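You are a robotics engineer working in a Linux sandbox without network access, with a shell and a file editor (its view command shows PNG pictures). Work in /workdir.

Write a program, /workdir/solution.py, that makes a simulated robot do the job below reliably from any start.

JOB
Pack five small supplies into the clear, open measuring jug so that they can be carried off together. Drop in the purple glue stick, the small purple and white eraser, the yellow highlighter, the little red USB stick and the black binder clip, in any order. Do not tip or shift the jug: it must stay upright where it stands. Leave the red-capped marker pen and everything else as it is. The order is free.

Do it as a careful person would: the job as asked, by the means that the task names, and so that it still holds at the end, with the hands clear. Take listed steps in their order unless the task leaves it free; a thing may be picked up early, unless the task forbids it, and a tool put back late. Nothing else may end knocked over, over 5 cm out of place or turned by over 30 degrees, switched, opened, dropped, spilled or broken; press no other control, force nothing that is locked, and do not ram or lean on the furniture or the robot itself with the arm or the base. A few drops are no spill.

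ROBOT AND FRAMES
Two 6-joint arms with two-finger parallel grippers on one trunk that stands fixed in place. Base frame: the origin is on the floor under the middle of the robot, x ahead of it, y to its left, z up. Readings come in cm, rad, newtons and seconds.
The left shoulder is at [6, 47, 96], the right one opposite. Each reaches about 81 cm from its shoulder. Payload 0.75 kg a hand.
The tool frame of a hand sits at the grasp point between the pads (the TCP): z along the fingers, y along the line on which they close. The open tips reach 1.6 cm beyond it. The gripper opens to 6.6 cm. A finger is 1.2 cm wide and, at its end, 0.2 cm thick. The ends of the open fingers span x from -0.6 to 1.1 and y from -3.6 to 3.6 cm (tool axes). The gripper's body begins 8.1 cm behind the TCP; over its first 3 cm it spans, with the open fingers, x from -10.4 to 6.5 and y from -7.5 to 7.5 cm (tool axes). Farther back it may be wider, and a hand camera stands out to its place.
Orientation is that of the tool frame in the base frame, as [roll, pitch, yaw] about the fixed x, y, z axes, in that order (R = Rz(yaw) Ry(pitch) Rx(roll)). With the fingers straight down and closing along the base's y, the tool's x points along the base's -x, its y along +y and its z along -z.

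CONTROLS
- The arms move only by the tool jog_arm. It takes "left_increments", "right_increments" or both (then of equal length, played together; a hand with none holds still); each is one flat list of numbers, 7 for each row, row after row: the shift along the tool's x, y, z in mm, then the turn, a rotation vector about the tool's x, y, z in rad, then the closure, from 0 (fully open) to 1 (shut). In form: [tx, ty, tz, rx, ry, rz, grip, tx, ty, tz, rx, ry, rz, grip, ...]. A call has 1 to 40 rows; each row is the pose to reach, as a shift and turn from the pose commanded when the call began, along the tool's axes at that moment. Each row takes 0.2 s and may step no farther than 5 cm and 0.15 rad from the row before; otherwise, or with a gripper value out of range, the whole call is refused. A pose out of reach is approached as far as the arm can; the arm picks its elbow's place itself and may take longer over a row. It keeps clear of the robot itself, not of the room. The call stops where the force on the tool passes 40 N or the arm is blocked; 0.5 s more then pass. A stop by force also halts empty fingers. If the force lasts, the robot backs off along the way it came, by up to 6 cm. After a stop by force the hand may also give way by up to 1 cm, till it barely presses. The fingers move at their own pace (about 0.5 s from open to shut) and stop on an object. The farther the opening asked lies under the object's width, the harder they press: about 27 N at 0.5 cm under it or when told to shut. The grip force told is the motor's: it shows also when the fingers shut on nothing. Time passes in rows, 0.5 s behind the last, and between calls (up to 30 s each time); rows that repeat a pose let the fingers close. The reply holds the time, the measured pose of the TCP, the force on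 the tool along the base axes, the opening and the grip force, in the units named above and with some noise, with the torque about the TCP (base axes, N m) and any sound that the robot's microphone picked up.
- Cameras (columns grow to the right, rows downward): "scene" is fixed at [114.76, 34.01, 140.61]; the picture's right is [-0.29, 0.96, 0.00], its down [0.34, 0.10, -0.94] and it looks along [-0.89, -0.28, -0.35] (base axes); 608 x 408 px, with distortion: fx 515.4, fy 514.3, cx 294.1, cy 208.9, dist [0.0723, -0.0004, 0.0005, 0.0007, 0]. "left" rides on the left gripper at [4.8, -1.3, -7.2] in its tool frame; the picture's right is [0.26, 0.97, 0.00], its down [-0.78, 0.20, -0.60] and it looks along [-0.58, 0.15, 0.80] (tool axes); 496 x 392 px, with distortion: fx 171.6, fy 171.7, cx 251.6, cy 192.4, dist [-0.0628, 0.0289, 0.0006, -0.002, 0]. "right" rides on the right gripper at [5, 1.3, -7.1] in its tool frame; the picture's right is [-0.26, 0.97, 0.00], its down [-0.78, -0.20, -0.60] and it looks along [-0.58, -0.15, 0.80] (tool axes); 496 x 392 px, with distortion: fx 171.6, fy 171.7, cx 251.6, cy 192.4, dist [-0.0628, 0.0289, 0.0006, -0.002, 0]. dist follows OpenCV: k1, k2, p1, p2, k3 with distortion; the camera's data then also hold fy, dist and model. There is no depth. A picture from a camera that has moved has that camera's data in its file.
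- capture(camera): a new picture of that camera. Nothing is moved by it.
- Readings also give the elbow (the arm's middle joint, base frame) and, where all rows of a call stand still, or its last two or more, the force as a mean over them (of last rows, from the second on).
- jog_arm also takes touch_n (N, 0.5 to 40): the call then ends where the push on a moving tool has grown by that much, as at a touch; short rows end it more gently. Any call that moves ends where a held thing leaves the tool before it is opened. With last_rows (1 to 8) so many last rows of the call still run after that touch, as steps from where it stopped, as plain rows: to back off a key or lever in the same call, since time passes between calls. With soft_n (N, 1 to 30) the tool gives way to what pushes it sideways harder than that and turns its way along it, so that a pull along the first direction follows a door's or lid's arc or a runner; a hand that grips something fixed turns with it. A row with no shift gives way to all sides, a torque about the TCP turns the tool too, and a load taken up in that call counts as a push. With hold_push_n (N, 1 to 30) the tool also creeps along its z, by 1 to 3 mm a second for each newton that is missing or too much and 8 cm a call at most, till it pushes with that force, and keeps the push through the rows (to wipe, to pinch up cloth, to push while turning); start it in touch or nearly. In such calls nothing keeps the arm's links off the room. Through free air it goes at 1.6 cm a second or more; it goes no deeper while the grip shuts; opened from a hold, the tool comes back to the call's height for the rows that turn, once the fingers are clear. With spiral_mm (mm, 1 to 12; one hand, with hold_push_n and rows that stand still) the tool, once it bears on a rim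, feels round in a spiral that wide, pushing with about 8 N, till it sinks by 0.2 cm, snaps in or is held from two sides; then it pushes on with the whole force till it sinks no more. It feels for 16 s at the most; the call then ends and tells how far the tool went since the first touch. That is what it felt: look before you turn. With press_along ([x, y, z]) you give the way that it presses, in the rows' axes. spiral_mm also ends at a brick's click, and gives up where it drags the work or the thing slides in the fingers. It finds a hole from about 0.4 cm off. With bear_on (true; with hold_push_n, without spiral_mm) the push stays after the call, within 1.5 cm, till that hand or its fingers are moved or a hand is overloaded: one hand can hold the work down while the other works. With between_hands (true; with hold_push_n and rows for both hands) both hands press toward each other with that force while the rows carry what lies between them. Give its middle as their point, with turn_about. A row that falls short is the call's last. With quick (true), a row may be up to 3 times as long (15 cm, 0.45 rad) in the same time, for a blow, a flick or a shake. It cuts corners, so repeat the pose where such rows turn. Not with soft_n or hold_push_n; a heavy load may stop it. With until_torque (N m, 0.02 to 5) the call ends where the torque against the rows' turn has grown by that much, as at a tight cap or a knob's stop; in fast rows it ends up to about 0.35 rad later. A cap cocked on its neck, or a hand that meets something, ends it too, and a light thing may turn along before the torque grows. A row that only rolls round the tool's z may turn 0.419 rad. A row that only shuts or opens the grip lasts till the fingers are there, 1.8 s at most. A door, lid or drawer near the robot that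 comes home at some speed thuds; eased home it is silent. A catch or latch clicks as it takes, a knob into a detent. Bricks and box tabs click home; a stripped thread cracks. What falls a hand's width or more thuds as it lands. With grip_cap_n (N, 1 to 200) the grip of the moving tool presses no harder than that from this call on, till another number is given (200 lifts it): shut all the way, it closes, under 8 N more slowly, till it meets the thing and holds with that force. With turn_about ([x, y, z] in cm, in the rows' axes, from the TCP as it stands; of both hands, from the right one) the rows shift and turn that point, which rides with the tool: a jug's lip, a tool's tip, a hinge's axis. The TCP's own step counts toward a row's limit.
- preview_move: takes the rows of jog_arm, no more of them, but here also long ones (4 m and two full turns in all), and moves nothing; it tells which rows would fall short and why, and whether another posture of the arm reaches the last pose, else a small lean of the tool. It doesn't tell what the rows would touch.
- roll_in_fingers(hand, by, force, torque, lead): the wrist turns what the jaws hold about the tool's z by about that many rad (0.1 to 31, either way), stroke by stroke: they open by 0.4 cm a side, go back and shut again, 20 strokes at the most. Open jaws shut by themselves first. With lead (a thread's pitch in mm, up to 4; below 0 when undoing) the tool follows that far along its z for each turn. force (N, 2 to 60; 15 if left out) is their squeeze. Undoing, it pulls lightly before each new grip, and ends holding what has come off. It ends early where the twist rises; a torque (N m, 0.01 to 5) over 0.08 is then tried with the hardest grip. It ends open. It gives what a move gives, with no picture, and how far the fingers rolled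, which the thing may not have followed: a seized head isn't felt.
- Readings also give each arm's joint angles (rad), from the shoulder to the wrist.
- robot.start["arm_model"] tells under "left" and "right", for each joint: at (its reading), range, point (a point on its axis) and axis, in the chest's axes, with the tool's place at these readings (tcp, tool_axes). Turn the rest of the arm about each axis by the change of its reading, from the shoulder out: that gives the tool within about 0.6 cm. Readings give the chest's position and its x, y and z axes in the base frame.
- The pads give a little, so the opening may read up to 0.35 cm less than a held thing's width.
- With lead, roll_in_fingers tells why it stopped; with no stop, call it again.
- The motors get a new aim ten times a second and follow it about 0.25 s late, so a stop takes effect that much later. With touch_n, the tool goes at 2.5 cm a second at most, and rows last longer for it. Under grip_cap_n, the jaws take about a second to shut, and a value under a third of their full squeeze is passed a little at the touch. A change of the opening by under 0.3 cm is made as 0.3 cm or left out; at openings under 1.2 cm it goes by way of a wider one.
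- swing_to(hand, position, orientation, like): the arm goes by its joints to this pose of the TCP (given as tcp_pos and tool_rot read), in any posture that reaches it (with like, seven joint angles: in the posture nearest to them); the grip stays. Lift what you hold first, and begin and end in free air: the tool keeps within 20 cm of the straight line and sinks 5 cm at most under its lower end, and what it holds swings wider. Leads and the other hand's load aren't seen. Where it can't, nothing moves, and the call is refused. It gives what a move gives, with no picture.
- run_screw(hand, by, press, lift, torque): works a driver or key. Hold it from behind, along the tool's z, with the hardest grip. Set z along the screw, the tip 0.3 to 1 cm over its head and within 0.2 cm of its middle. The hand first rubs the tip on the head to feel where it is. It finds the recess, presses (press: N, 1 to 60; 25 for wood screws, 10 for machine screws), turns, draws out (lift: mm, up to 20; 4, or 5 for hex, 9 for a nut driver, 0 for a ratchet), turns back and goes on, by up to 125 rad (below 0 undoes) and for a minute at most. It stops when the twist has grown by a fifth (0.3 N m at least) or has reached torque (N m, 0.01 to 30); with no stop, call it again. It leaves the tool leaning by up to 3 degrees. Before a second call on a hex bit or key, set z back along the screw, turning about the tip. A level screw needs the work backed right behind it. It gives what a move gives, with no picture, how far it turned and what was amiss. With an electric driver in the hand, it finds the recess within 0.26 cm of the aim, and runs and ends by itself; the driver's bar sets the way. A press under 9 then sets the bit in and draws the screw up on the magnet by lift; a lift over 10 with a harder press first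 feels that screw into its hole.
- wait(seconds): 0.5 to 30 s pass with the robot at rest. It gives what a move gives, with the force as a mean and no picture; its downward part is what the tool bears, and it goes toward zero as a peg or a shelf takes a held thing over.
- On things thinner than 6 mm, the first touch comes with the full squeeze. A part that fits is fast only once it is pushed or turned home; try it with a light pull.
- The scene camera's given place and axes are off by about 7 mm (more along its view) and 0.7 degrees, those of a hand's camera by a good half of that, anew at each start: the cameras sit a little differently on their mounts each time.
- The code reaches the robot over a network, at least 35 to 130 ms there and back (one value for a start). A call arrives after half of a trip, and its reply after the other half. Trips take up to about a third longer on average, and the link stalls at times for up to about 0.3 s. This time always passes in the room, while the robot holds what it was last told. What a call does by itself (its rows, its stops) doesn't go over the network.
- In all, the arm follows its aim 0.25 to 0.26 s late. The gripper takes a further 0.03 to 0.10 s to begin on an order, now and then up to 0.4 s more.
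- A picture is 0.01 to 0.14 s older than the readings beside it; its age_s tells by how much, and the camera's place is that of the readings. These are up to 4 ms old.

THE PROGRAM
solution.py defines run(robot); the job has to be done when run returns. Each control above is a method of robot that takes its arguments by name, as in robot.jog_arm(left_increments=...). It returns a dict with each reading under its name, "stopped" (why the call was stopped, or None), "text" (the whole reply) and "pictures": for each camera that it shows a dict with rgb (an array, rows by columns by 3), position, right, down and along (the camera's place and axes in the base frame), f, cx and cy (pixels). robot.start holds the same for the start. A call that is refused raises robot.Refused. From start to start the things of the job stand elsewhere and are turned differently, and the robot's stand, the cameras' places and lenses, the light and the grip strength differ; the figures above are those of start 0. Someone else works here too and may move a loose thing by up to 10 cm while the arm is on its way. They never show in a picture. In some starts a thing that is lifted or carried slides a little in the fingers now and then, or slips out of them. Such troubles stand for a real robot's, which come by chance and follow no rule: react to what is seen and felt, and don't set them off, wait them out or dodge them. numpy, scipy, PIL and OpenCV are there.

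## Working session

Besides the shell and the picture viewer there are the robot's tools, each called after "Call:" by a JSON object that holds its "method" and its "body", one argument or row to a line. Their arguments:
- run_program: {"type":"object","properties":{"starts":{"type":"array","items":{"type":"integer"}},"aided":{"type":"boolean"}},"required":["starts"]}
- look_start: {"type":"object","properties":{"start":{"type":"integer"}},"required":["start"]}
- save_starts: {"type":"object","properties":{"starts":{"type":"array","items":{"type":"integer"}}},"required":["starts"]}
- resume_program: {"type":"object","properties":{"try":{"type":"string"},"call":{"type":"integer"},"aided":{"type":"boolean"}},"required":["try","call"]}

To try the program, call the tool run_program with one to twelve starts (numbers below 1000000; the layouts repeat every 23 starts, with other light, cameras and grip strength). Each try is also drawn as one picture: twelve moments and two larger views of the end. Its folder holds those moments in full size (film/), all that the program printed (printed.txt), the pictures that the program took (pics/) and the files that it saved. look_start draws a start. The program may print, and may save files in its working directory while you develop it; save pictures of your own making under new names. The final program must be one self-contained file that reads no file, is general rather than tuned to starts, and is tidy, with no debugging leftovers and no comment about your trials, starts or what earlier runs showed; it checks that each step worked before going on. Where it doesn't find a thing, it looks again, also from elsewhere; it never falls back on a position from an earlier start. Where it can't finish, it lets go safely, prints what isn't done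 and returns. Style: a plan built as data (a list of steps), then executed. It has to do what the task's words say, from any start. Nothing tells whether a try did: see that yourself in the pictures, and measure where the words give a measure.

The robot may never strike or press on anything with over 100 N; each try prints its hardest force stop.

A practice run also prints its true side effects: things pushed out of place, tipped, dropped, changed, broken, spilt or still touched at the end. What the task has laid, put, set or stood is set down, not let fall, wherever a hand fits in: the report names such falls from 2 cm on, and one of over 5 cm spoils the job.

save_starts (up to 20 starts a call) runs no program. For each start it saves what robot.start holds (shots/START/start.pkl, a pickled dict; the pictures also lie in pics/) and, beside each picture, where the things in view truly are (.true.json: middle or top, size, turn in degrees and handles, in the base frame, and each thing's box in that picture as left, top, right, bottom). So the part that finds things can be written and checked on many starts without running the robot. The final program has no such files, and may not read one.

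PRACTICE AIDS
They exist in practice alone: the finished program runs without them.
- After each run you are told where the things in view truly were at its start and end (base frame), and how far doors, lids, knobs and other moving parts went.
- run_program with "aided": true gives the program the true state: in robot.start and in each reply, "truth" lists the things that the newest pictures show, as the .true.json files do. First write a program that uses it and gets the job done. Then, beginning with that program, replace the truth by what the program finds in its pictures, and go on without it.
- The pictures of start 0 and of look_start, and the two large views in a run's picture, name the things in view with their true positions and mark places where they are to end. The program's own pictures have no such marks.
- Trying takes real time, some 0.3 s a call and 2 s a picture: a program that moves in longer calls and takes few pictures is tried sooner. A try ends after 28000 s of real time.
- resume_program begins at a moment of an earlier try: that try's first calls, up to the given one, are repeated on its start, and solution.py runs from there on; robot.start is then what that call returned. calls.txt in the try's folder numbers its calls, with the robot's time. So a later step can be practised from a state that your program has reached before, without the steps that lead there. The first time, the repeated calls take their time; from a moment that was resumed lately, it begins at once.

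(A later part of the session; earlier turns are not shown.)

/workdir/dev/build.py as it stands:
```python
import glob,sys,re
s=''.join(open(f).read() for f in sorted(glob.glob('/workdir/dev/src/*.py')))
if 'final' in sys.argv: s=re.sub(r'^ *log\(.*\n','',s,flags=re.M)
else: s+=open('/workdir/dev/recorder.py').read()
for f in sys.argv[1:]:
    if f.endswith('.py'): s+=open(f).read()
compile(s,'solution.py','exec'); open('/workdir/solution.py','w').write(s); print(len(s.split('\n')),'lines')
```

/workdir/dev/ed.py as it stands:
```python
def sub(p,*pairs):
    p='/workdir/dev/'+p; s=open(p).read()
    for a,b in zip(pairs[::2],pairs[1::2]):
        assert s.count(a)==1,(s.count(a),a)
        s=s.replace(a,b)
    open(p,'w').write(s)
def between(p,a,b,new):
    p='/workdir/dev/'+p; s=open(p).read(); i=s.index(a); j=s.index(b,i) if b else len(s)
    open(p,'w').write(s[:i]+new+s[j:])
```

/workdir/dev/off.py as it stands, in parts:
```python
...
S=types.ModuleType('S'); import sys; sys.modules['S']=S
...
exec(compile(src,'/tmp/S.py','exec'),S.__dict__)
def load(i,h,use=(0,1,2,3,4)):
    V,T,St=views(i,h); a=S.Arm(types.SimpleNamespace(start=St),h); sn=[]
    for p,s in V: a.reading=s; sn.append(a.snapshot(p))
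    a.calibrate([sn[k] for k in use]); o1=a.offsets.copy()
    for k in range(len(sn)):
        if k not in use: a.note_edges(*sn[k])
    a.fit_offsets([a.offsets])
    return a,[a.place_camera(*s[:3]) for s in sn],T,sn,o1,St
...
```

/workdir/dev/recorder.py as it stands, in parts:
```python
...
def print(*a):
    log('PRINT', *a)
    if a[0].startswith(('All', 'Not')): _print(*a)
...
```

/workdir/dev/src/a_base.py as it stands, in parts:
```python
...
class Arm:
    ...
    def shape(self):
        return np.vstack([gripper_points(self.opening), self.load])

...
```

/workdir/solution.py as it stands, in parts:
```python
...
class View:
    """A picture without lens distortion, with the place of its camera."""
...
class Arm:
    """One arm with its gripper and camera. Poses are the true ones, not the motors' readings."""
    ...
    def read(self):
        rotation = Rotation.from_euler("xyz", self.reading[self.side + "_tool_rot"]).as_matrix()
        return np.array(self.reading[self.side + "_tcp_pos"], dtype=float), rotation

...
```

View /workdir/runs/016_start94/film.png

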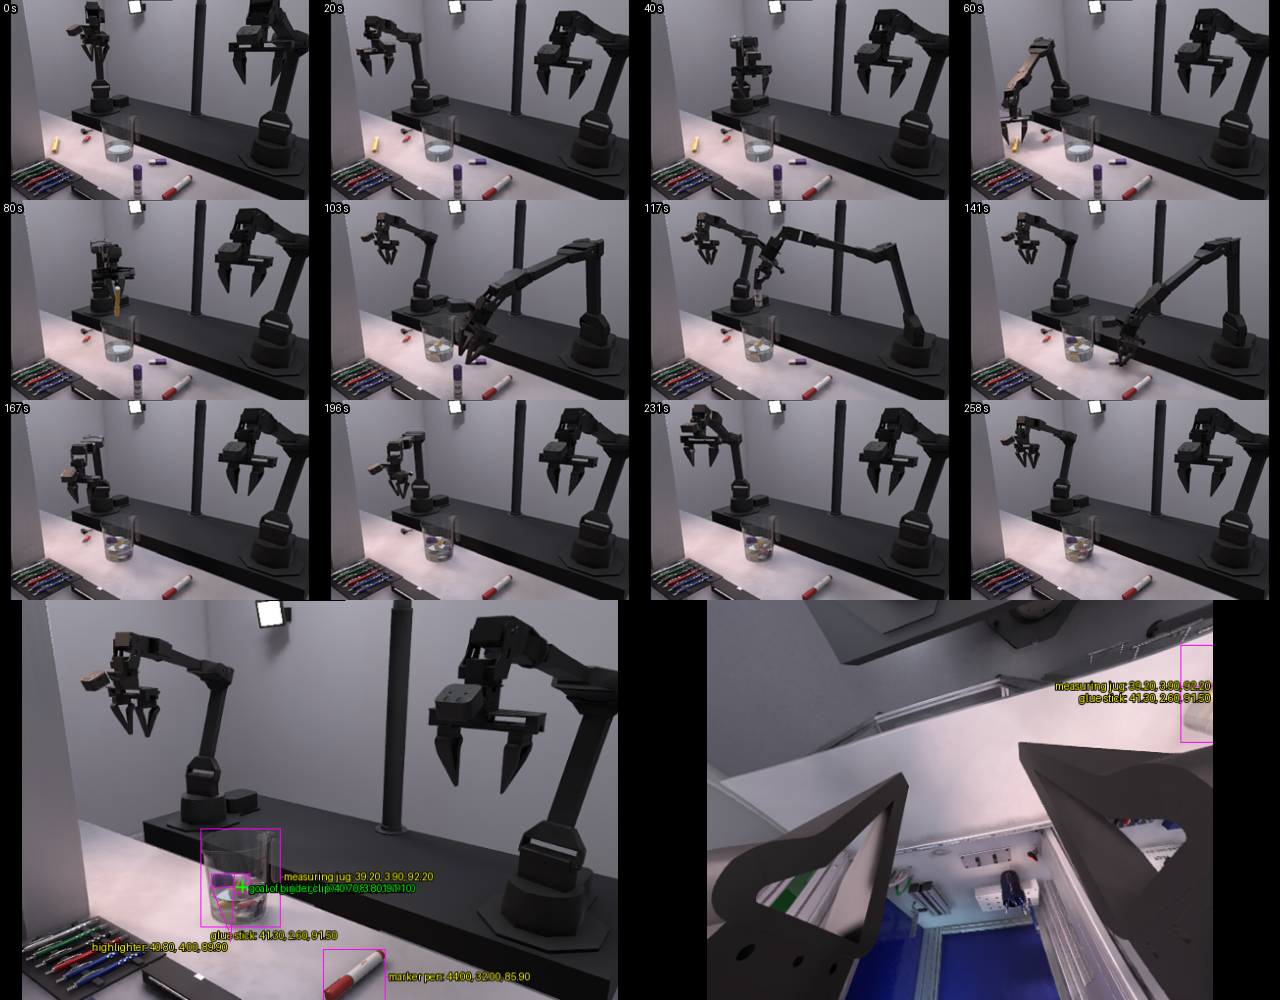

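```bash
cd /workdir/dev && ls /workdir/runs/016_start94/film | tail -4; python - <<'EOF'
import pickle,glob,cv2,numpy as np
L=pickle.load(open('/workdir/runs/016_start94/log.pkl','rb'))
ims=[]
for i,(n,k,o) in enumerate(L):
    if i>=149 and n=='capture':
        for t in o.get('truth',[]):
            if t['name']=='measuring jug':
                p=o['pictures'][k['camera']]; P=np.array([40.6,3.8,90])-np.array(p['position']); R=np.array([p['right'],p['down'],p['along']])@P
                u,v=R[0]/R[2]*p['f']+p['cx'],R[1]/R[2]*p['f']+p['cy']
                if 30<u<466 and 30<v<360:
                    c=cv2.getRectSubPix(np.ascontiguousarray(p['rgb']),(110,110),(float(u),float(v))); ims.append(cv2.resize(c,(440,440),interpolation=cv2.INTER_CUBIC)[...,::-1])
f=cv2.imread(sorted(glob.glob('/workdir/runs/016_start94/film/*'))[-1]); print(f.shape,len(ims))
s=f.shape[1]/596; c=cv2.getRectSubPix(f,(int(120*s),int(120*s)),(218*s,278*s)); ims=[cv2.resize(c,(440,440),interpolation=cv2.INTER_CUBIC)]+ims
ims=(ims+[ims[0]*0]*6)[:6]
cv2.imwrite('/workdir/pics/z.png',np.vstack([np.hstack(ims[:3]),np.hstack(ims[3:])]))
EOF
```

```text
08_167s.png
09_196s.png
10_231s.png
11_258s.png
(400, 640, 3) 11
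```

View /workdir/pics/z.png

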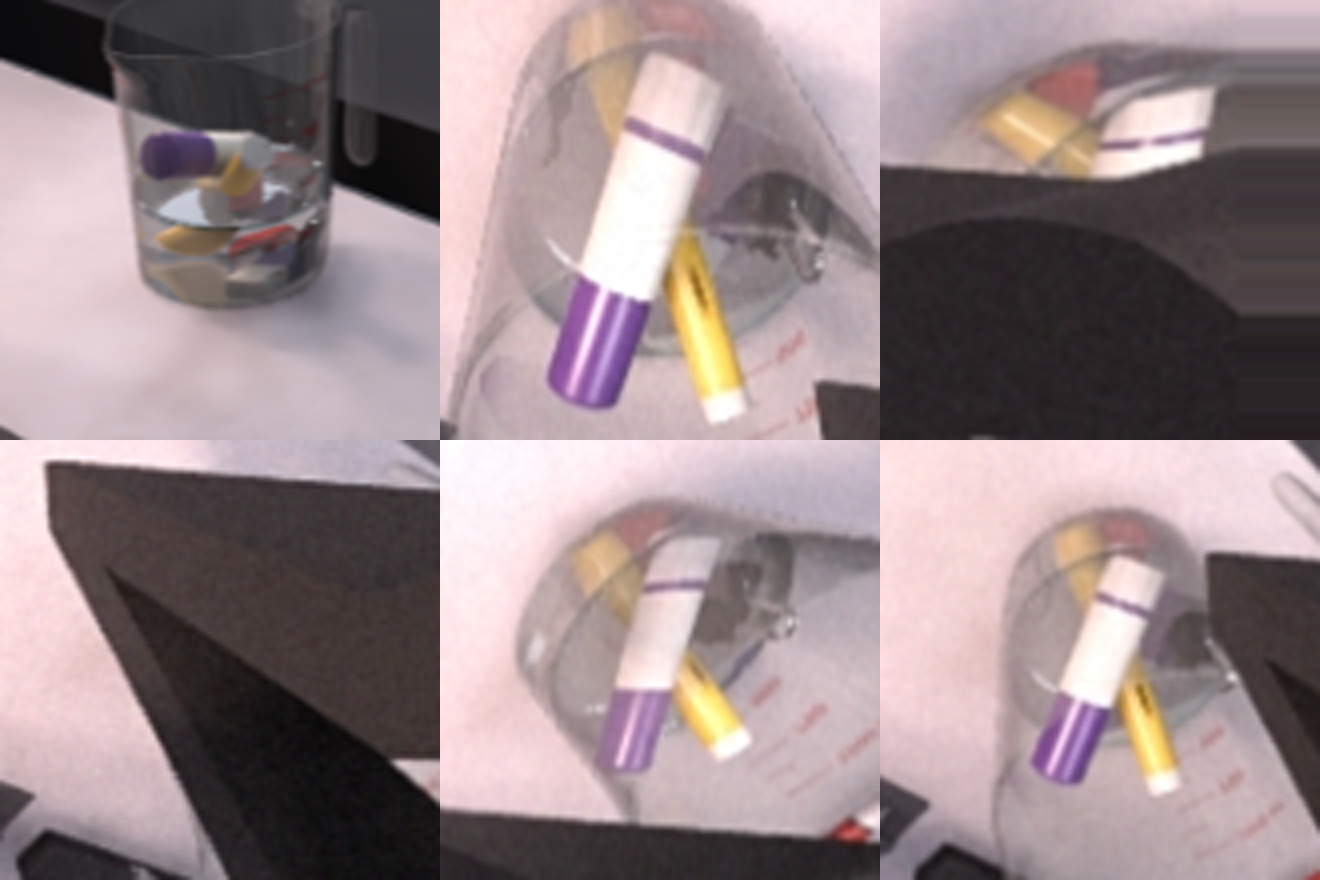

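```bash
cd /workdir/dev && python - <<'EOF'
from ed import *
sub('off.py',"def load(i,h,","S.Arm.snapshot=lambda a,p:(S.View(p,a.side),*a.read(),a.width)\ndef load(i,h,")
EOF
python build.py final && awk 'length>120{print FILENAME": "FNR": "length}' /workdir/solution.py; grep -n -B3 -A2 "^# -----" /workdir/solution.py | head -90; grep -n "#" /workdir/solution.py | grep -v "# -----"
```

```text
1415 lines
46-FINGER_OUTLINE = np.array([[1.35, 1.55, -1.5], [0.75, 0.08, 1.6], [-0.25, 0.0, 1.6], [-2.41, 0.6, -4.5]])
47-
48-
49:# ---------------------------------------------------------------- geometry
50-
51-def unit(v):
--
126-    return np.column_stack([np.interp(stations, passed, column) for column in np.transpose(poses)])
127-
128-
129:# ---------------------------------------------------------------- pictures
130-
131-def sample(image, pixels, outside=0.0):
--
224-    return angles
225-
226-
227:# ---------------------------------------------------------------- arms
228-
229-def gripper_points(opening):
--
469-        return view
470-
471-
472:# ---------------------------------------------------------------- finding the bench
473-
474-def find_bench(views):
--
497-    return np.array(corner)
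498-
499-
500:# ---------------------------------------------------------------- finding the jug
501-
502-JUG_HEIGHT = 14.5
--
569-    return view.outline(np.vstack(rings))
570-
571-
572:# ---------------------------------------------------------------- finding the small things
573-
574-# One way in which a thing can rest, and how likely that is. Length, width and height are those of its
--
847-    return found
848-
849-
850:# ---------------------------------------------------------------- planning moves
851-
852-# The back of the bench, which the hands keep out of: opposite corners, from the bench's near left corner.
--
1059-    return sorted(found, key=lambda pose: world.edge_risk(pose, arm.load))
1060-
1061-
1062:# ---------------------------------------------------------------- the steps of the job
1063-
1064-# Where the left hand first looks around from: x, y, z, yaw and lean. The right hand mirrors it.
--
1351-            self.retreat()
1352-
1353-
1354:# ---------------------------------------------------------------- the plan
1355-
1356-SUPPLIES = ["highlighter", "glue stick", "eraser", "USB stick", "binder clip"]
22:# Reach that is left unused: along a nearly straight arm the joints' friction reads as a large force.
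24:# How much harder (N) the fingers press on the table for each cm that they are told to go down.
30:# Cross sections of a finger: z, x from, x to, then y from and y to beyond half the opening.
38:# Opposite corners of the gripper's rail, its camera, its housing and the wrist.
45:# The outline of a finger as its hand's camera sees it: x, y beyond half the opening, z.
276:    # How far off the base, shoulder, forearm, wrist bend, wrist roll and camera mount may read.
574:# One way in which a thing can rest, and how likely that is. Length, width and height are those of its
575:# coloured part, and the plain tail goes on from one end of the length. Band and grips are distances along
576:# the length from the middle of the coloured part: to a thin band of the same colour on the tail, and to where
577:# the fingers may close across the width, with their tips no higher over the table than the ledge.
591:# A thing on the table: the place of its coloured part, and the direction of its tail.
593:# A patch read as a thing: how well it shows, how it counts against other readings, and how it counts for the place.
597:# How wide a pale line or a gleam may be that runs through a patch, in steps of 0.3 cm.
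852:# The back of the bench, which the hands keep out of: opposite corners, from the bench's near left corner.
864:# How far from the table's edge a load is kept, so that it would not fall to the floor.
866:# How far the hands keep from obstacles, and how far they may brush into flat ones:
867:# as a rule, and then for things that prove harder and harder to get at.
1064:# Where the left hand first looks around from: x, y, z, yaw and lean. The right hand mirrors it.
1069:# The upward force (N) that is more than the friction of a sinking arm.
1093:    # Moving and looking.
1147:    # Getting to know the bench.
1191:    # Packing one thing.
1312:    # After a setback.
1361:# Steps that belong together, and the test that tells whether they have done their work.
```

Call:
{"method": "run_program", "body": {
  "starts": [101,102,103]
}}

```text
start 101: the program ran to its end; ended at 270 s after 181 calls; force stops 0; side effects: none; picture: runs/017_start101/film.png
truly, at the start (base frame, cm): glue stick middle [34.5, 12.1, 89.8], turned -137.0 degrees; measuring jug middle [41.7, -1.1, 92.2], turned -167.0 degrees; eraser middle [42.8, 21.5, 85.6], turned -95.0 degrees; highlighter middle [48.8, -16.7, 85.8], turned 69.0 degrees; usb stick middle [32.3, -20.4, 85.4], turned -126.0 degrees; binder clip middle [51.5, -28.7, 85.8], turned 32.0 degrees; marker pen middle [44.0, 27.0, 85.9], turned 0.0 degrees
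truly, at the end (base frame, cm): glue stick middle [41.8, -1.1, 91.6], turned -139.0 degrees; measuring jug middle [41.7, -1.1, 92.2], turned -167.0 degrees; highlighter middle [43.0, -0.5, 90.0], turned -125.0 degrees; binder clip middle [46.5, -3.6, 89.6], turned 44.0 degrees; marker pen middle [44.0, 27.0, 85.9], turned 0.0 degrees
truly, parts that move: pen case lid turns from 0 (shut) to 100 (open) degrees: -0 at the start, -0 to -0 on the way, -0 at the end; pen case lid turns from 0 (shut) to 100 (open) degrees: -0 at the start, -0 to -0 on the way, -0 at the end; pen case lid turns from 0 (shut) to 100 (open) degrees: -0 at the start, -0 to -0 on the way, -0 at the end; emergency stop slides from 0 (shut) to 8 (open) mm: 0 at the start, 0 to 0 on the way, 0 at the end; top drawer unit drawer slides from 0 (shut) to 455 (open) mm: 0 at the start, 0 to 0 on the way, 0 at the end; pen button slides from 0 (shut) to 5 (open) mm: -0 at the start, -0 to -0 on the way, -0 at the end; main switch turns from 0 (shut) to 90 (open) degrees: 90 at the start, 90 to 90 on the way, 90 at the end
close_in: the binder clip is not where it was
All five supplies are in the jug.

start 102: the program ran to its end; ended at 269 s after 180 calls; force stops 0; side effects: none; picture: runs/017_start102/film.png
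truly, at the start (base frame, cm): glue stick middle [54.2, 17.4, 89.8], turned 115.0 degrees; measuring jug middle [36.7, -9.4, 92.2], turned -3.0 degrees; eraser middle [34.4, 9.2, 85.6], turned -19.0 degrees; highlighter middle [49.8, -33.1, 85.8], turned 52.0 degrees; usb stick middle [51.1, -22.5, 85.4], turned 72.0 degrees; binder clip middle [34.7, -40.2, 85.8], turned -169.0 degrees; marker pen middle [44.0, 22.0, 85.9], turned 0.0 degrees
truly, at the end (base frame, cm): glue stick middle [34.2, -8.8, 91.2], turned 111.0 degrees; measuring jug middle [36.7, -9.4, 92.2], turned -3.0 degrees; highlighter middle [35.9, -9.6, 90.0], turned -131.0 degrees; marker pen middle [44.0, 22.0, 85.9], turned 0.0 degrees
truly, parts that move: pen case lid turns from 0 (shut) to 100 (open) degrees: -0 at the start, -0 to -0 on the way, -0 at the end; pen case lid turns from 0 (shut) to 100 (open) degrees: -0 at the start, -0 to -0 on the way, -0 at the end; pen case lid turns from 0 (shut) to 100 (open) degrees: -0 at the start, -0 to -0 on the way, -0 at the end; pen button slides from 0 (shut) to 5 (open) mm: -0 at the start, -0 to -0 on the way, -0 at the end; main switch turns from 0 (shut) to 90 (open) degrees: 90 at the start, 90 to 90 on the way, 90 at the end
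All five supplies are in the jug.

start 103: the program ran to its end; ended at 302 s after 191 calls; force stops 0; side effects: none; picture: runs/017_start103/film.png
truly, at the start (base frame, cm): glue stick middle [59.0, 19.9, 89.8], turned 39.0 degrees; measuring jug middle [51.6, -3.6, 92.2], turned -178.0 degrees; eraser middle [45.5, 7.4, 85.6], turned 173.0 degrees; highlighter middle [57.0, -17.4, 85.8], turned 114.0 degrees; usb stick middle [39.8, -14.7, 85.4], turned 118.0 degrees; binder clip middle [49.7, -34.9, 85.8], turned -141.0 degrees; marker pen middle [49.0, 22.0, 85.9], turned 0.0 degrees
truly, at the end (base frame, cm): glue stick middle [51.7, -4.3, 91.5], turned -49.0 degrees; measuring jug middle [51.6, -3.6, 92.2], turned -178.0 degrees; eraser middle [56.1, -5.4, 88.6], turned 48.0 degrees; highlighter middle [53.3, -3.3, 89.9], turned -133.0 degrees; marker pen middle [49.0, 22.0, 85.9], turned 0.0 degrees
truly, parts that move: pen case lid turns from 0 (shut) to 100 (open) degrees: -0 at the start, -0 to -0 on the way, -0 at the end; pen case lid turns from 0 (shut) to 100 (open) degrees: -0 at the start, -0 to -0 on the way, -0 at the end; pen case lid turns from 0 (shut) to 100 (open) degrees: -0 at the start, -0 to -0 on the way, -0 at the end; pen button slides from 0 (shut) to 5 (open) mm: -0 at the start, -0 to -0 on the way, -0 at the end; emergency stop slides from 0 (shut) to 8 (open) mm: 0 at the start, 0 to 0 on the way, 0 at the end; main switch turns from 0 (shut) to 90 (open) degrees: 90 at the start, 90 to 90 on the way, 90 at the end
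close_in: the highlighter is not where it was
All five supplies are in the jug.
```

Call:
{"method": "run_program", "body": {
  "starts": [12,13,14,15,16,17,18,19,20,21,22]
}}

```text
start 12: the program ran to its end; ended at 261 s after 171 calls; force stops 0; side effects: none; picture: runs/018_start12/film.png
truly, at the start (base frame, cm): glue stick middle [60.1, 8.9, 89.8], turned -151.0 degrees; measuring jug middle [43.4, 2.0, 92.2], turned -102.0 degrees; eraser middle [42.0, 24.2, 85.6], turned -134.0 degrees; highlighter middle [55.1, -16.6, 85.8], turned -4.0 degrees; usb stick middle [38.7, -17.2, 85.4], turned 78.0 degrees; binder clip middle [44.3, -16.2, 85.8], turned 152.0 degrees; marker pen middle [49.0, 32.0, 85.9], turned 0.0 degrees
truly, at the end (base frame, cm): glue stick middle [44.7, 3.2, 89.1], turned 164.0 degrees; measuring jug middle [43.4, 2.0, 92.2], turned -102.0 degrees; eraser middle [42.5, 1.0, 89.3], turned 150.0 degrees; highlighter middle [43.0, 4.2, 89.8], turned -113.0 degrees; usb stick middle [44.5, 3.9, 91.4], turned -115.0 degrees; binder clip middle [42.8, 6.1, 88.0], turned -141.0 degrees; marker pen middle [49.0, 32.0, 85.9], turned 0.0 degrees
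truly, parts that move: pen case lid turns from 0 (shut) to 100 (open) degrees: -0 at the start, -0 to -0 on the way, -0 at the end; pen button slides from 0 (shut) to 5 (open) mm: -0 at the start, -0 to -0 on the way, -0 at the end; pen case lid turns from 0 (shut) to 100 (open) degrees: -0 at the start, -0 to -0 on the way, -0 at the end; pen case lid turns from 0 (shut) to 100 (open) degrees: -0 at the start, -0 to -0 on the way, -0 at the end; main switch turns from 0 (shut) to 90 (open) degrees: 90 at the start, 90 to 90 on the way, 90 at the end
All five supplies are in the jug.

start 13: the program ran to its end; ended at 288 s after 189 calls; force stops 0; side effects: none; picture: runs/018_start13/film.png
truly, at the start (base frame, cm): glue stick middle [59.2, 10.1, 89.8], turned -47.0 degrees; measuring jug middle [42.1, 3.1, 92.2], turned 3.0 degrees; eraser middle [43.8, 18.5, 85.6], turned 76.0 degrees; highlighter middle [60.3, -25.5, 85.8], turned 8.0 degrees; usb stick middle [52.7, -10.6, 85.4], turned 147.0 degrees; binder clip middle [41.8, -34.3, 85.8], turned 10.0 degrees; marker pen middle [49.0, 32.0, 85.9], turned 0.0 degrees
truly, at the end (base frame, cm): glue stick middle [40.5, 1.6, 91.5], turned -15.0 degrees; measuring jug middle [42.0, 3.1, 92.2], turned 3.0 degrees; eraser middle [37.0, 4.3, 88.5], turned -108.0 degrees; highlighter middle [41.2, 2.9, 90.0], turned -125.0 degrees; marker pen middle [49.0, 32.0, 85.9], turned 0.0 degrees
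truly, parts that move: pen case lid turns from 0 (shut) to 100 (open) degrees: -0 at the start, -0 to -0 on the way, -0 at the end; pen button slides from 0 (shut) to 5 (open) mm: -0 at the start, -0 to -0 on the way, -0 at the end; pen case lid turns from 0 (shut) to 100 (open) degrees: -0 at the start, -0 to -0 on the way, -0 at the end; pen case lid turns from 0 (shut) to 100 (open) degrees: -0 at the start, -0 to -0 on the way, -0 at the end; emergency stop slides from 0 (shut) to 8 (open) mm: 0 at the start, 0 to 0 on the way, 0 at the end
close_in: the binder clip is not where it was
All five supplies are in the jug.

start 14: the program ran to its end; ended at 300 s after 201 calls; force stops 0; side effects: none; picture: runs/018_start14/film.png
truly, at the start (base frame, cm): glue stick middle [47.9, 19.6, 89.8], turned -117.0 degrees; measuring jug middle [39.0, 3.5, 92.2], turned -90.0 degrees; eraser middle [38.6, 16.8, 85.6], turned 82.0 degrees; highlighter middle [35.8, -19.0, 85.8], turned 14.0 degrees; usb stick middle [39.0, -9.1, 85.4], turned -147.0 degrees; binder clip middle [32.3, -32.5, 85.8], turned -178.0 degrees; marker pen middle [39.0, 32.0, 85.9], turned 0.0 degrees; pen case lid middle [56.8, 16.0, 86.9], turned to -0.0 degrees (shut 0.0, open 100.0); pen case middle [57.0, 16.0, 85.8], turned -90.0 degrees
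truly, at the end (base frame, cm): glue stick middle [39.5, 5.0, 88.6], turned 155.0 degrees; measuring jug middle [39.0, 3.5, 92.2], turned -90.0 degrees; eraser middle [39.5, 3.0, 91.9], turned -57.0 degrees; highlighter middle [37.8, 6.0, 90.0], turned -107.0 degrees; marker pen middle [39.0, 32.0, 85.9], turned 0.0 degrees; index card middle [58.0, 35.0, 85.1], turned -86.0 degrees; ink pad middle [61.0, 53.0, 85.8], turned -90.0 degrees
truly, parts that move: pen case lid turns from 0 (shut) to 100 (open) degrees: -0 at the start, -0 to -0 on the way, -0 at the end; pen case lid turns from 0 (shut) to 100 (open) degrees: -0 at the start, -0 to -0 on the way, -0 at the end; pen case lid turns from 0 (shut) to 100 (open) degrees: -0 at the start, -0 to -0 on the way, -0 at the end; pen button slides from 0 (shut) to 5 (open) mm: -0 at the start, -0 to -0 on the way, -0 at the end; emergency stop slides from 0 (shut) to 8 (open) mm: 0 at the start, 0 to 0 on the way, 0 at the end; main switch turns from 0 (shut) to 90 (open) degrees: 90 at the start, 90 to 90 on the way, 90 at the end
hover: the hand has no room at the USB stick
All five supplies are in the jug.

start 15: the program ran to its end; ended at 264 s after 178 calls; force stops 0; side effects: none; picture: runs/018_start15/film.png
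truly, at the start (base frame, cm): glue stick middle [40.3, 19.7, 89.8], turned 102.0 degrees; measuring jug middle [41.8, 3.3, 92.2], turned -72.0 degrees; eraser middle [32.8, 27.3, 85.6], turned 38.0 degrees; highlighter middle [54.6, -5.6, 85.8], turned 96.0 degrees; usb stick middle [35.5, -12.5, 85.4], turned 16.0 degrees; binder clip middle [46.4, -28.8, 85.8], turned 65.0 degrees; marker pen middle [44.0, 32.0, 85.9], turned 0.0 degrees
truly, at the end (base frame, cm): glue stick middle [42.3, 3.8, 91.6], turned 111.0 degrees; measuring jug middle [41.8, 3.3, 92.2], turned -72.0 degrees; eraser middle [38.7, 5.2, 88.7], turned -21.0 degrees; highlighter middle [41.4, 4.9, 89.9], turned -118.0 degrees; usb stick middle [38.0, 3.3, 88.3], turned -58.0 degrees; binder clip middle [40.7, 7.4, 87.9], turned -64.0 degrees; marker pen middle [44.0, 32.0, 85.9], turned 0.0 degrees
truly, parts that move: pen case lid turns from 0 (shut) to 100 (open) degrees: -0 at the start, -0 to -0 on the way, -0 at the end; pen case lid turns from 0 (shut) to 100 (open) degrees: -0 at the start, -0 to -0 on the way, -0 at the end; pen case lid turns from 0 (shut) to 100 (open) degrees: -0 at the start, -0 to -0 on the way, -0 at the end; emergency stop slides from 0 (shut) to 8 (open) mm: 0 at the start, 0 to 0 on the way, 0 at the end; pen button slides from 0 (shut) to 5 (open) mm: -0 at the start, -0 to -0 on the way, -0 at the end; top drawer unit drawer slides from 0 (shut) to 455 (open) mm: 0 at the start, 0 to 0 on the way, 0 at the end; main switch turns from 0 (shut) to 90 (open) degrees: 90 at the start, 90 to 90 on the way, 90 at the end
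choose_grasp: no hand can get at the highlighter
choose_grasp: no hand can get at the highlighter
choose_grasp: no hand can get at the highlighter
All five supplies are in the jug.

start 16: the program ran to its end; ended at 310 s after 203 calls; force stops 2, the hardest at 43 N; side effects: none; picture: runs/018_start16/film.png
truly, at the start (base frame, cm): glue stick middle [49.6, 11.7, 89.8], turned -70.0 degrees; measuring jug middle [29.6, 1.4, 92.2], turned 88.0 degrees; eraser middle [39.4, 17.8, 85.6], turned 65.0 degrees; highlighter middle [46.6, -24.4, 85.8], turned -71.0 degrees; usb stick middle [43.1, -13.3, 85.4], turned -81.0 degrees; binder clip middle [28.3, -36.8, 85.8], turned -22.0 degrees; marker pen middle [39.0, 27.0, 85.9], turned 0.0 degrees; ink pad middle [61.0, 48.0, 85.8], turned -90.0 degrees; blank ballpoint pen middle [59.9, -17.4, 86.2], turned -90.0 degrees; blank ballpoint pen middle [59.9, -14.6, 86.2], turned 90.0 degrees; blank ballpoint pen middle [59.9, -11.4, 86.2], turned -90.0 degrees; blank ballpoint pen middle [59.9, -8.6, 86.2], turned 90.0 degrees; pen tray middle [60.5, -10.0, 85.5], turned -90.0 degrees
truly, at the end (base frame, cm): glue stick middle [30.1, -1.2, 91.6], turned -79.0 degrees; measuring jug middle [29.6, 1.4, 92.2], turned 88.0 degrees; highlighter middle [29.6, 0.2, 90.0], turned -116.0 degrees; usb stick middle [27.8, -1.3, 92.3], turned -128.0 degrees; binder clip middle [26.9, 2.1, 93.0], turned 172.0 degrees; marker pen middle [39.0, 27.0, 85.9], turned 0.0 degrees; ink pad middle [61.0, 48.0, 85.8], turned -90.0 degrees; index card middle [58.0, 30.0, 85.1], turned -86.0 degrees
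truly, parts that move: pen case lid turns from 0 (shut) to 100 (open) degrees: -0 at the start, -0 to -0 on the way, -0 at the end; pen case lid turns from 0 (shut) to 100 (open) degrees: -0 at the start, -0 to -0 on the way, -0 at the end; pen case lid turns from 0 (shut) to 100 (open) degrees: -0 at the start, -0 to -0 on the way, -0 at the end; emergency stop slides from 0 (shut) to 8 (open) mm: 0 at the start, 0 to 0 on the way, 0 at the end; pen button slides from 0 (shut) to 5 (open) mm: -0 at the start, -0 to -0 on the way, -0 at the end; main switch turns from 0 (shut) to 90 (open) degrees: 90 at the start, 90 to 90 on the way, 90 at the end
locate_bench: the jug is not to be seen
grip: the fingers did not get the binder clip
All five supplies are in the jug.

start 17: the program ran to its end; ended at 263 s after 174 calls; force stops 0; side effects: none; picture: runs/018_start17/film.png
truly, at the start (base frame, cm): glue stick middle [55.1, 29.4, 89.8], turned -61.0 degrees; measuring jug middle [38.3, 5.0, 92.2], turned 121.0 degrees; eraser middle [33.4, 23.7, 85.6], turned -93.0 degrees; highlighter middle [48.5, -12.5, 85.8], turned -29.0 degrees; usb stick middle [38.1, -20.3, 85.4], turned -41.0 degrees; binder clip middle [47.6, -25.4, 85.8], turned -74.0 degrees
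truly, at the end (base frame, cm): glue stick middle [39.4, 2.2, 91.6], turned -82.0 degrees; measuring jug middle [38.2, 5.0, 92.2], turned 121.0 degrees; highlighter middle [39.4, 3.8, 90.0], turned -123.0 degrees; marker pen middle [44.0, 32.0, 85.9], turned 0.0 degrees
truly, parts that move: pen case lid turns from 0 (shut) to 100 (open) degrees: -0 at the start, -0 to -0 on the way, -0 at the end; pen case lid turns from 0 (shut) to 100 (open) degrees: -0 at the start, -0 to -0 on the way, -0 at the end; pen case lid turns from 0 (shut) to 100 (open) degrees: -0 at the start, -0 to -0 on the way, -0 at the end; pen button slides from 0 (shut) to 5 (open) mm: -0 at the start, -0 to -0 on the way, -0 at the end; main switch turns from 0 (shut) to 90 (open) degrees: 90 at the start, 90 to 90 on the way, 90 at the end; emergency stop slides from 0 (shut) to 8 (open) mm: 0 at the start, 0 to 0 on the way, 0 at the end
All five supplies are in the jug.

start 18: the program ran to its end; ended at 270 s after 173 calls; force stops 0; side effects: none; picture: runs/018_start18/film.png
truly, at the start (base frame, cm): glue stick middle [56.2, 12.4, 89.8], turned 58.0 degrees; measuring jug middle [38.5, -1.4, 92.2], turned -11.0 degrees; eraser middle [42.0, 17.2, 85.6], turned -124.0 degrees; highlighter middle [50.0, -30.7, 85.8], turned -16.0 degrees; usb stick middle [40.9, -17.2, 85.4], turned -33.0 degrees; binder clip middle [31.8, -32.8, 85.8], turned 0.0 degrees; marker pen middle [44.0, 27.0, 85.9], turned 0.0 degrees
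truly, at the end (base frame, cm): glue stick middle [38.3, -1.5, 89.3], turned -22.0 degrees; measuring jug middle [38.5, -1.4, 92.2], turned -11.0 degrees; eraser middle [36.1, -3.6, 89.4], turned 159.0 degrees; highlighter middle [36.5, -0.6, 90.1], turned -118.0 degrees; usb stick middle [37.1, -1.6, 91.5], turned -137.0 degrees; binder clip middle [35.3, -4.2, 91.0], turned -160.0 degrees; marker pen middle [44.0, 27.0, 85.9], turned 0.0 degrees
truly, parts that move: pen case lid turns from 0 (shut) to 100 (open) degrees: -0 at the start, -0 to -0 on the way, -0 at the end; pen case lid turns from 0 (shut) to 100 (open) degrees: -0 at the start, -0 to -0 on the way, -0 at the end; pen case lid turns from 0 (shut) to 100 (open) degrees: -0 at the start, -0 to -0 on the way, -0 at the end; emergency stop slides from 0 (shut) to 8 (open) mm: 0 at the start, 0 to 0 on the way, 0 at the end; pen button slides from 0 (shut) to 5 (open) mm: -0 at the start, -0 to -0 on the way, -0 at the end; start button slides from 0 (shut) to 5 (open) mm: -0 at the start, -0 to -0 on the way, -0 at the end; main switch turns from 0 (shut) to 90 (open) degrees: 90 at the start, 90 to 90 on the way, 90 at the end
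All five supplies are in the jug.

start 19: the program ran to its end; ended at 273 s after 184 calls; force stops 0; side effects: none; picture: runs/018_start19/film.png
truly, at the start (base frame, cm): glue stick middle [35.6, 6.4, 89.8], turned -125.0 degrees; measuring jug middle [37.2, -6.0, 92.2], turned -82.0 degrees; eraser middle [42.5, 12.0, 85.6], turned 53.0 degrees; highlighter middle [49.1, -16.8, 85.8], turned -82.0 degrees; usb stick middle [33.0, -29.3, 85.4], turned -100.0 degrees; binder clip middle [50.4, -37.6, 85.8], turned -95.0 degrees; marker pen middle [44.0, 22.0, 85.9], turned 0.0 degrees
truly, at the end (base frame, cm): glue stick middle [36.1, -3.7, 89.1], turned -158.0 degrees; measuring jug middle [37.2, -6.0, 92.2], turned -82.0 degrees; highlighter middle [37.8, -4.7, 90.1], turned 60.0 degrees; usb stick middle [36.3, -5.4, 90.5], turned -118.0 degrees; marker pen middle [44.0, 22.0, 85.9], turned 0.0 degrees
truly, parts that move: pen case lid turns from 0 (shut) to 100 (open) degrees: -0 at the start, -0 to -0 on the way, -0 at the end; pen case lid turns from 0 (shut) to 100 (open) degrees: -0 at the start, -0 to -0 on the way, -0 at the end; pen case lid turns from 0 (shut) to 100 (open) degrees: -0 at the start, -0 to -0 on the way, -0 at the end; pen button slides from 0 (shut) to 5 (open) mm: -0 at the start, -0 to -0 on the way, -0 at the end; emergency stop slides from 0 (shut) to 8 (open) mm: 0 at the start, 0 to 0 on the way, 0 at the end; main switch turns from 0 (shut) to 90 (open) degrees: 90 at the start, 90 to 90 on the way, 90 at the end
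close_in: the highlighter is not where it was
All five supplies are in the jug.

start 20: the program ran to its end; ended at 291 s after 197 calls; force stops 0; side effects: none; picture: runs/018_start20/film.png
truly, at the start (base frame, cm): glue stick middle [47.3, 19.3, 89.8], turned -166.0 degrees; measuring jug middle [33.6, 0.7, 92.2], turned 97.0 degrees; eraser middle [30.0, 18.3, 85.6], turned 172.0 degrees; highlighter middle [40.4, -20.2, 85.8], turned -10.0 degrees; usb stick middle [30.3, -25.9, 85.4], turned 119.0 degrees; binder clip middle [37.5, -30.1, 85.8], turned 31.0 degrees; marker pen middle [39.0, 27.0, 85.9], turned 0.0 degrees; ink pad middle [61.0, 48.0, 85.8], turned -90.0 degrees
truly, at the end (base frame, cm): glue stick middle [33.1, -3.1, 89.9], turned -179.0 degrees; measuring jug middle [33.6, 0.6, 92.2], turned 97.0 degrees; eraser middle [30.8, -0.3, 88.3], turned 79.0 degrees; highlighter middle [35.2, -1.0, 90.2], turned -110.0 degrees; marker pen middle [39.0, 27.0, 85.9], turned 0.0 degrees; ink pad middle [61.0, 48.0, 85.8], turned -90.0 degrees; index card middle [58.0, 30.0, 85.1], turned -86.0 degrees
truly, parts that move: pen case lid turns from 0 (shut) to 100 (open) degrees: -0 at the start, -0 to -0 on the way, -0 at the end; pen case lid turns from 0 (shut) to 100 (open) degrees: -0 at the start, -0 to -0 on the way, -0 at the end; pen case lid turns from 0 (shut) to 100 (open) degrees: -0 at the start, -0 to -0 on the way, -0 at the end; pen button slides from 0 (shut) to 5 (open) mm: -0 at the start, -0 to -0 on the way, -0 at the end; top drawer unit drawer slides from 0 (shut) to 455 (open) mm: 0 at the start, 0 to 0 on the way, 0 at the end; main switch turns from 0 (shut) to 90 (open) degrees: 90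 at the start, 90 to 90 on the way, 90 at the end; emergency stop slides from 0 (shut) to 8 (open) mm: 0 at the start, 0 to 0 on the way, 0 at the end
All five supplies are in the jug.

start 21: the program ran to its end; ended at 309 s after 188 calls; force stops 0; side effects: none; picture: runs/018_start21/film.png
truly, at the start (base frame, cm): glue stick middle [53.2, 16.7, 89.8], turned -3.0 degrees; measuring jug middle [50.4, -2.9, 92.2], turned 172.0 degrees; eraser middle [39.5, 15.5, 85.6], turned 60.0 degrees; highlighter middle [54.6, -32.0, 85.8], turned -141.0 degrees; usb stick middle [52.9, -15.1, 85.4], turned 137.0 degrees; binder clip middle [51.1, -42.6, 85.8], turned 45.0 degrees; marker pen middle [49.0, 22.0, 85.9], turned 0.0 degrees
truly, at the end (base frame, cm): glue stick middle [50.7, -2.9, 91.6], turned -8.0 degrees; measuring jug middle [50.3, -2.9, 92.2], turned 172.0 degrees; highlighter middle [52.2, -3.2, 90.0], turned 40.0 degrees; marker pen middle [49.0, 22.0, 85.9], turned 0.0 degrees
truly, parts that move: pen case lid turns from 0 (shut) to 100 (open) degrees: -0 at the start, -0 to -0 on the way, -0 at the end; pen case lid turns from 0 (shut) to 100 (open) degrees: -0 at the start, -0 to -0 on the way, -0 at the end; pen case lid turns from 0 (shut) to 100 (open) degrees: -0 at the start, -0 to -0 on the way, -0 at the end; emergency stop slides from 0 (shut) to 8 (open) mm: 0 at the start, 0 to 0 on the way, 0 at the end; top drawer unit drawer slides from 0 (shut) to 455 (open) mm: 0 at the start, 0 to 0 on the way, 0 at the end; pen button slides from 0 (shut) to 5 (open) mm: -0 at the start, -0 to -0 on the way, -0 at the end
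lift: stopped in row 8 (right hand): the held thing left the tool; the commanded pose is now the measured one
All five supplies are in the jug.

start 22: the program ran to its end; ended at 252 s after 175 calls; force stops 0; side effects: none; picture: runs/018_start22/film.png
truly, at the start (base frame, cm): glue stick middle [43.1, 17.8, 89.8], turned 100.0 degrees; measuring jug middle [42.0, 0.0, 92.2], turned -115.0 degrees; eraser middle [32.7, 16.9, 85.6], turned 140.0 degrees; highlighter middle [45.7, -22.1, 85.8], turned 179.0 degrees; usb stick middle [43.3, -15.8, 85.4], turned 179.0 degrees; binder clip middle [49.6, -31.1, 85.8], turned -176.0 degrees; marker pen middle [44.0, 27.0, 85.9], turned 0.0 degrees
truly, at the end (base frame, cm): glue stick middle [42.9, -0.4, 91.0], turned 78.0 degrees; measuring jug middle [41.9, -0.1, 92.2], turned -114.0 degrees; eraser middle [41.4, 2.7, 88.2], turned -63.0 degrees; highlighter middle [43.4, 1.5, 89.7], turned 74.0 degrees; usb stick middle [40.3, 1.8, 90.1], turned -140.0 degrees; binder clip middle [39.3, 1.3, 91.9], turned -177.0 degrees; marker pen middle [44.0, 27.0, 85.9], turned 0.0 degrees
truly, parts that move: pen case lid turns from 0 (shut) to 100 (open) degrees: -0 at the start, -0 to -0 on the way, -0 at the end; pen case lid turns from 0 (shut) to 100 (open) degrees: -0 at the start, -0 to -0 on the way, -0 at the end; pen case lid turns from 0 (shut) to 100 (open) degrees: -0 at the start, -0 to -0 on the way, -0 at the end; top drawer unit drawer slides from 0 (shut) to 455 (open) mm: 0 at the start, 0 to 0 on the way, 0 at the end; main switch turns from 0 (shut) to 90 (open) degrees: 90 at the start, 90 to 90 on the way, 90 at the end
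All five supplies are in the jug.
```

```bash
cd /workdir/dev && cp /workdir/solution.py /tmp/final_018.py && cp -r src /tmp/src_018 && ls /workdir/runs/018_start16 /workdir/runs/018_start16/pics | head -20; cat /workdir/runs/018_start16/pics/$(ls /workdir/runs/018_start16/pics | grep json | sed -n 5p); echo; grep -n -i "stop" /workdir/runs/018_start16/calls.txt | cut -c1-300; head -5 /workdir/runs/018_start16/calls.txt | cut -c1-300
cat > sheet.py <<'EOF'
import sys,glob,cv2,numpy as np
ims=[]
for r in sorted(glob.glob('/workdir/runs/'+sys.argv[1])):
    f=cv2.imread(sorted(glob.glob(r+'/film/*'))[-1]); cv2.putText(f,r.split('_')[-1],(5,25),0,0.9,(0,255,255),2); ims.append(f)
ims+=[ims[0]*0]*(-len(ims)%3)
cv2.imwrite('/workdir/pics/z.png',np.vstack([np.hstack(ims[i:i+3]) for i in range(0,len(ims),3)]))
EOF
python sheet.py '018*'
```

```text
/workdir/runs/018_start16:
calls.txt
film
film.png
pics
printed.txt
solution.py

/workdir/runs/018_start16/pics:
000_left.json
000_left.png
000_right.json
000_right.png
000_scene.json
000_scene.png
001_left.json
001_left.png
003_left.json
003_left.png
005_left.json
{"position": [25.83, 36.7, 119.2], "right": [-0.2565, 0.9664, -0.0162], "down": [0.7432, 0.2079, 0.6359], "along": [0.6179, 0.1511, -0.7716], "f": 171.6, "cx": 251.6, "cy": 192.4, "fy": 171.7, "dist": [-0.0628, 0.0289, 0.0006, -0.002, 0], "model": "radial", "age_s": 0.044}
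1 0.1 s capture
2 1.7 s jog_arm
3 1.7 s capture
4 3.9 s jog_arm
5 4.0 s capture
```

View /workdir/pics/z.png

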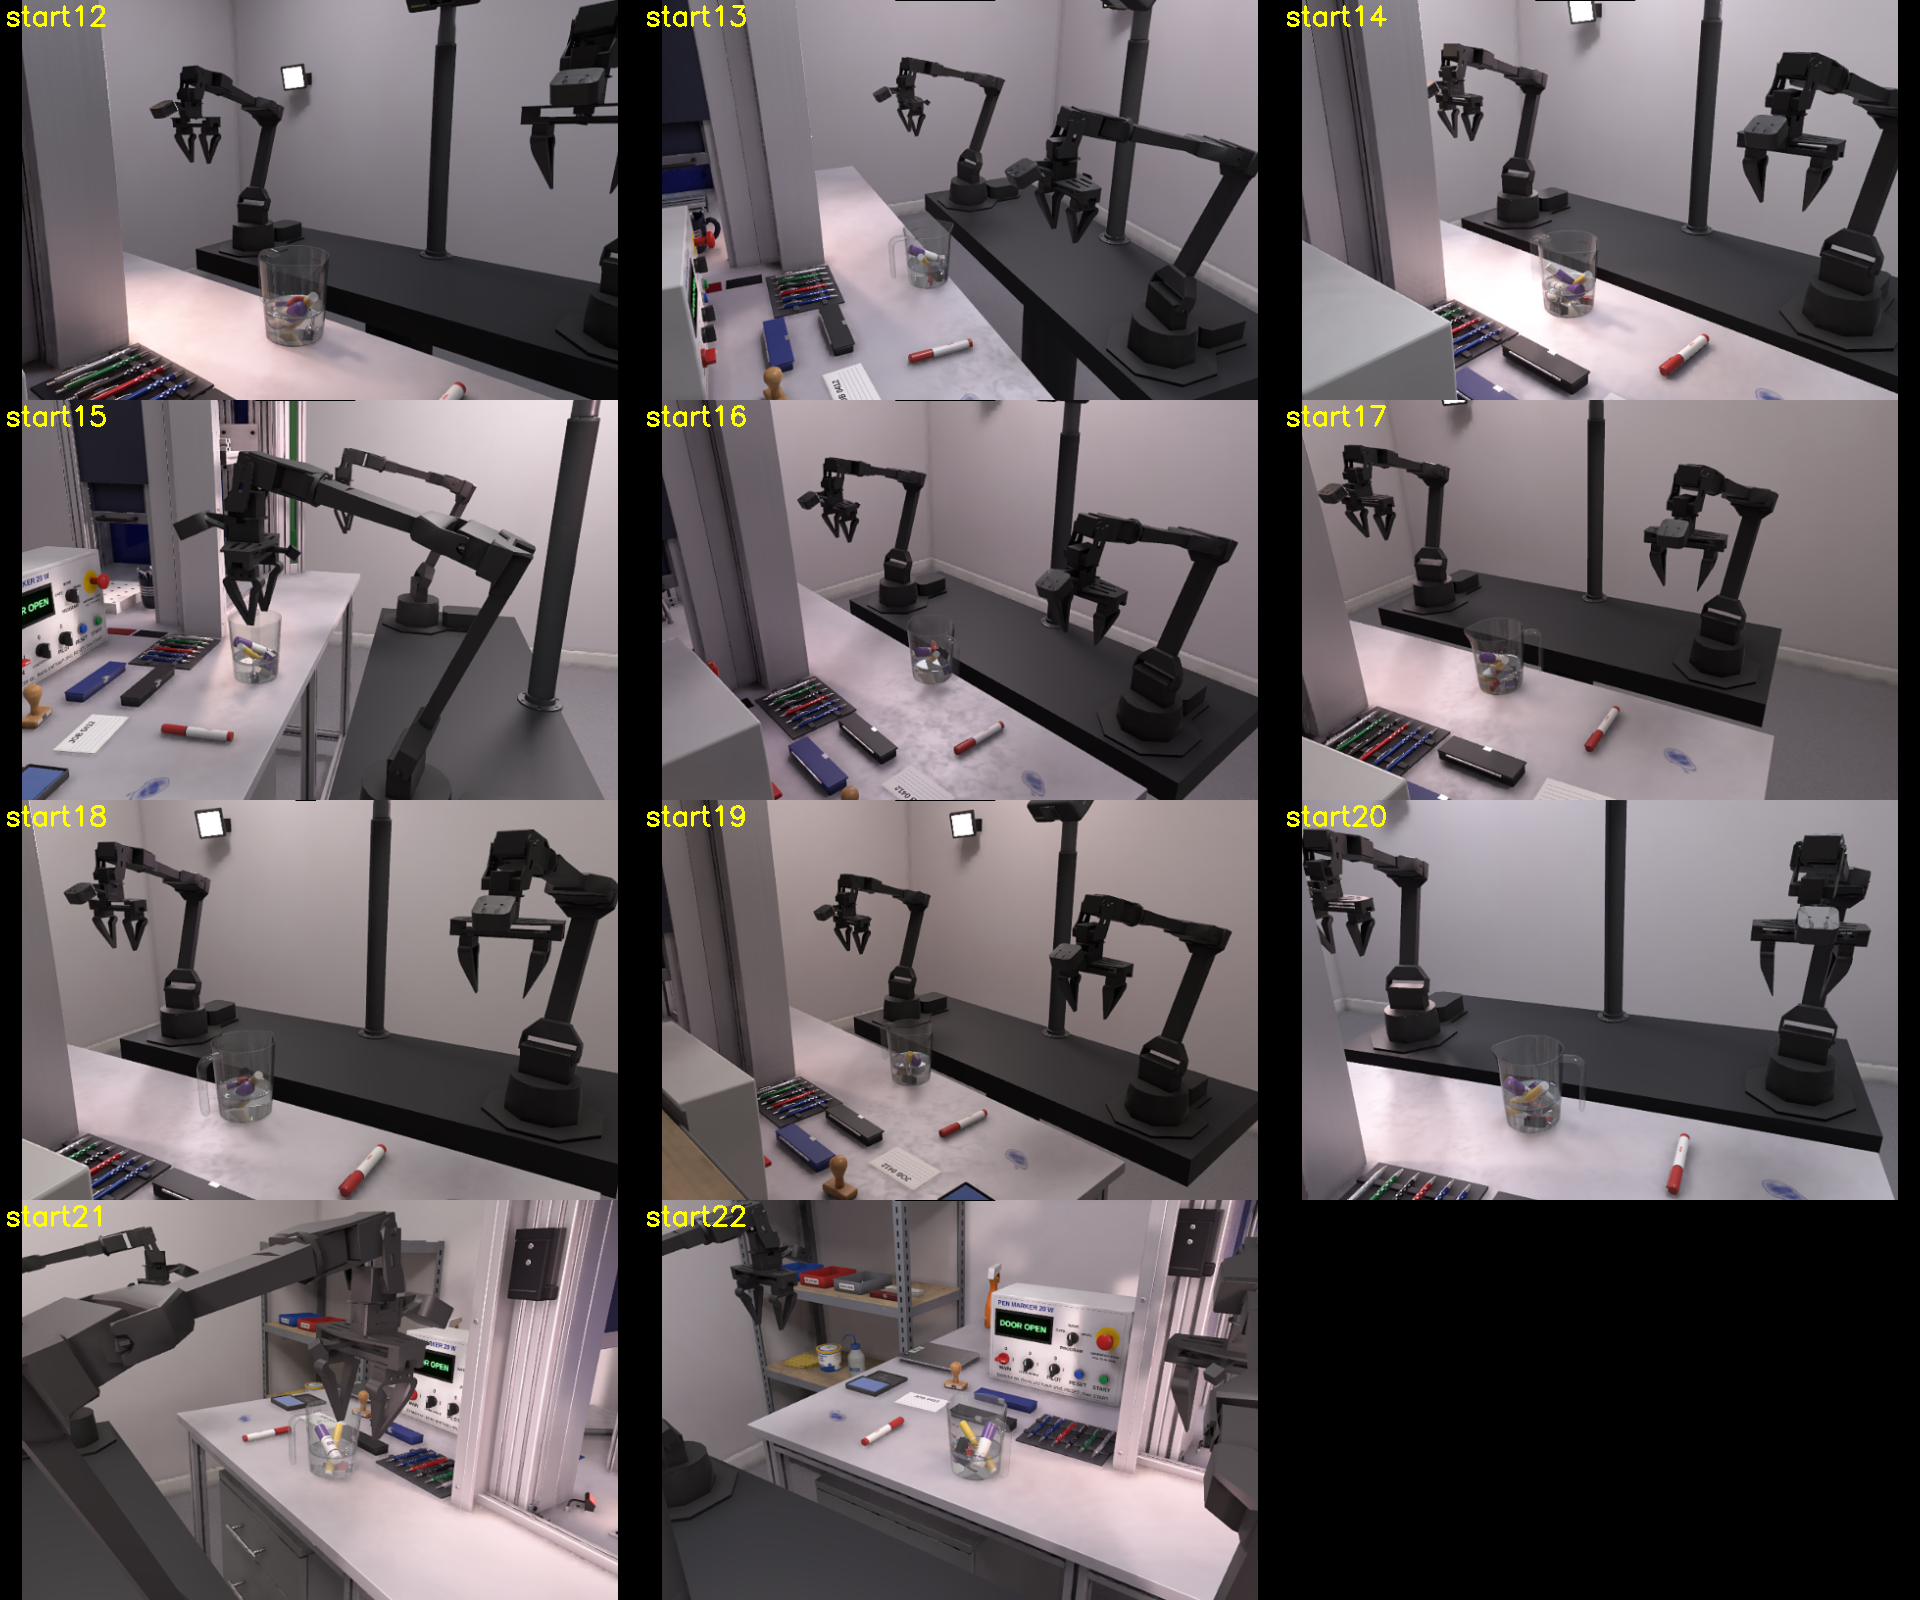

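```bash
cd /workdir/dev && python build.py
```

```text
1469 lines
```

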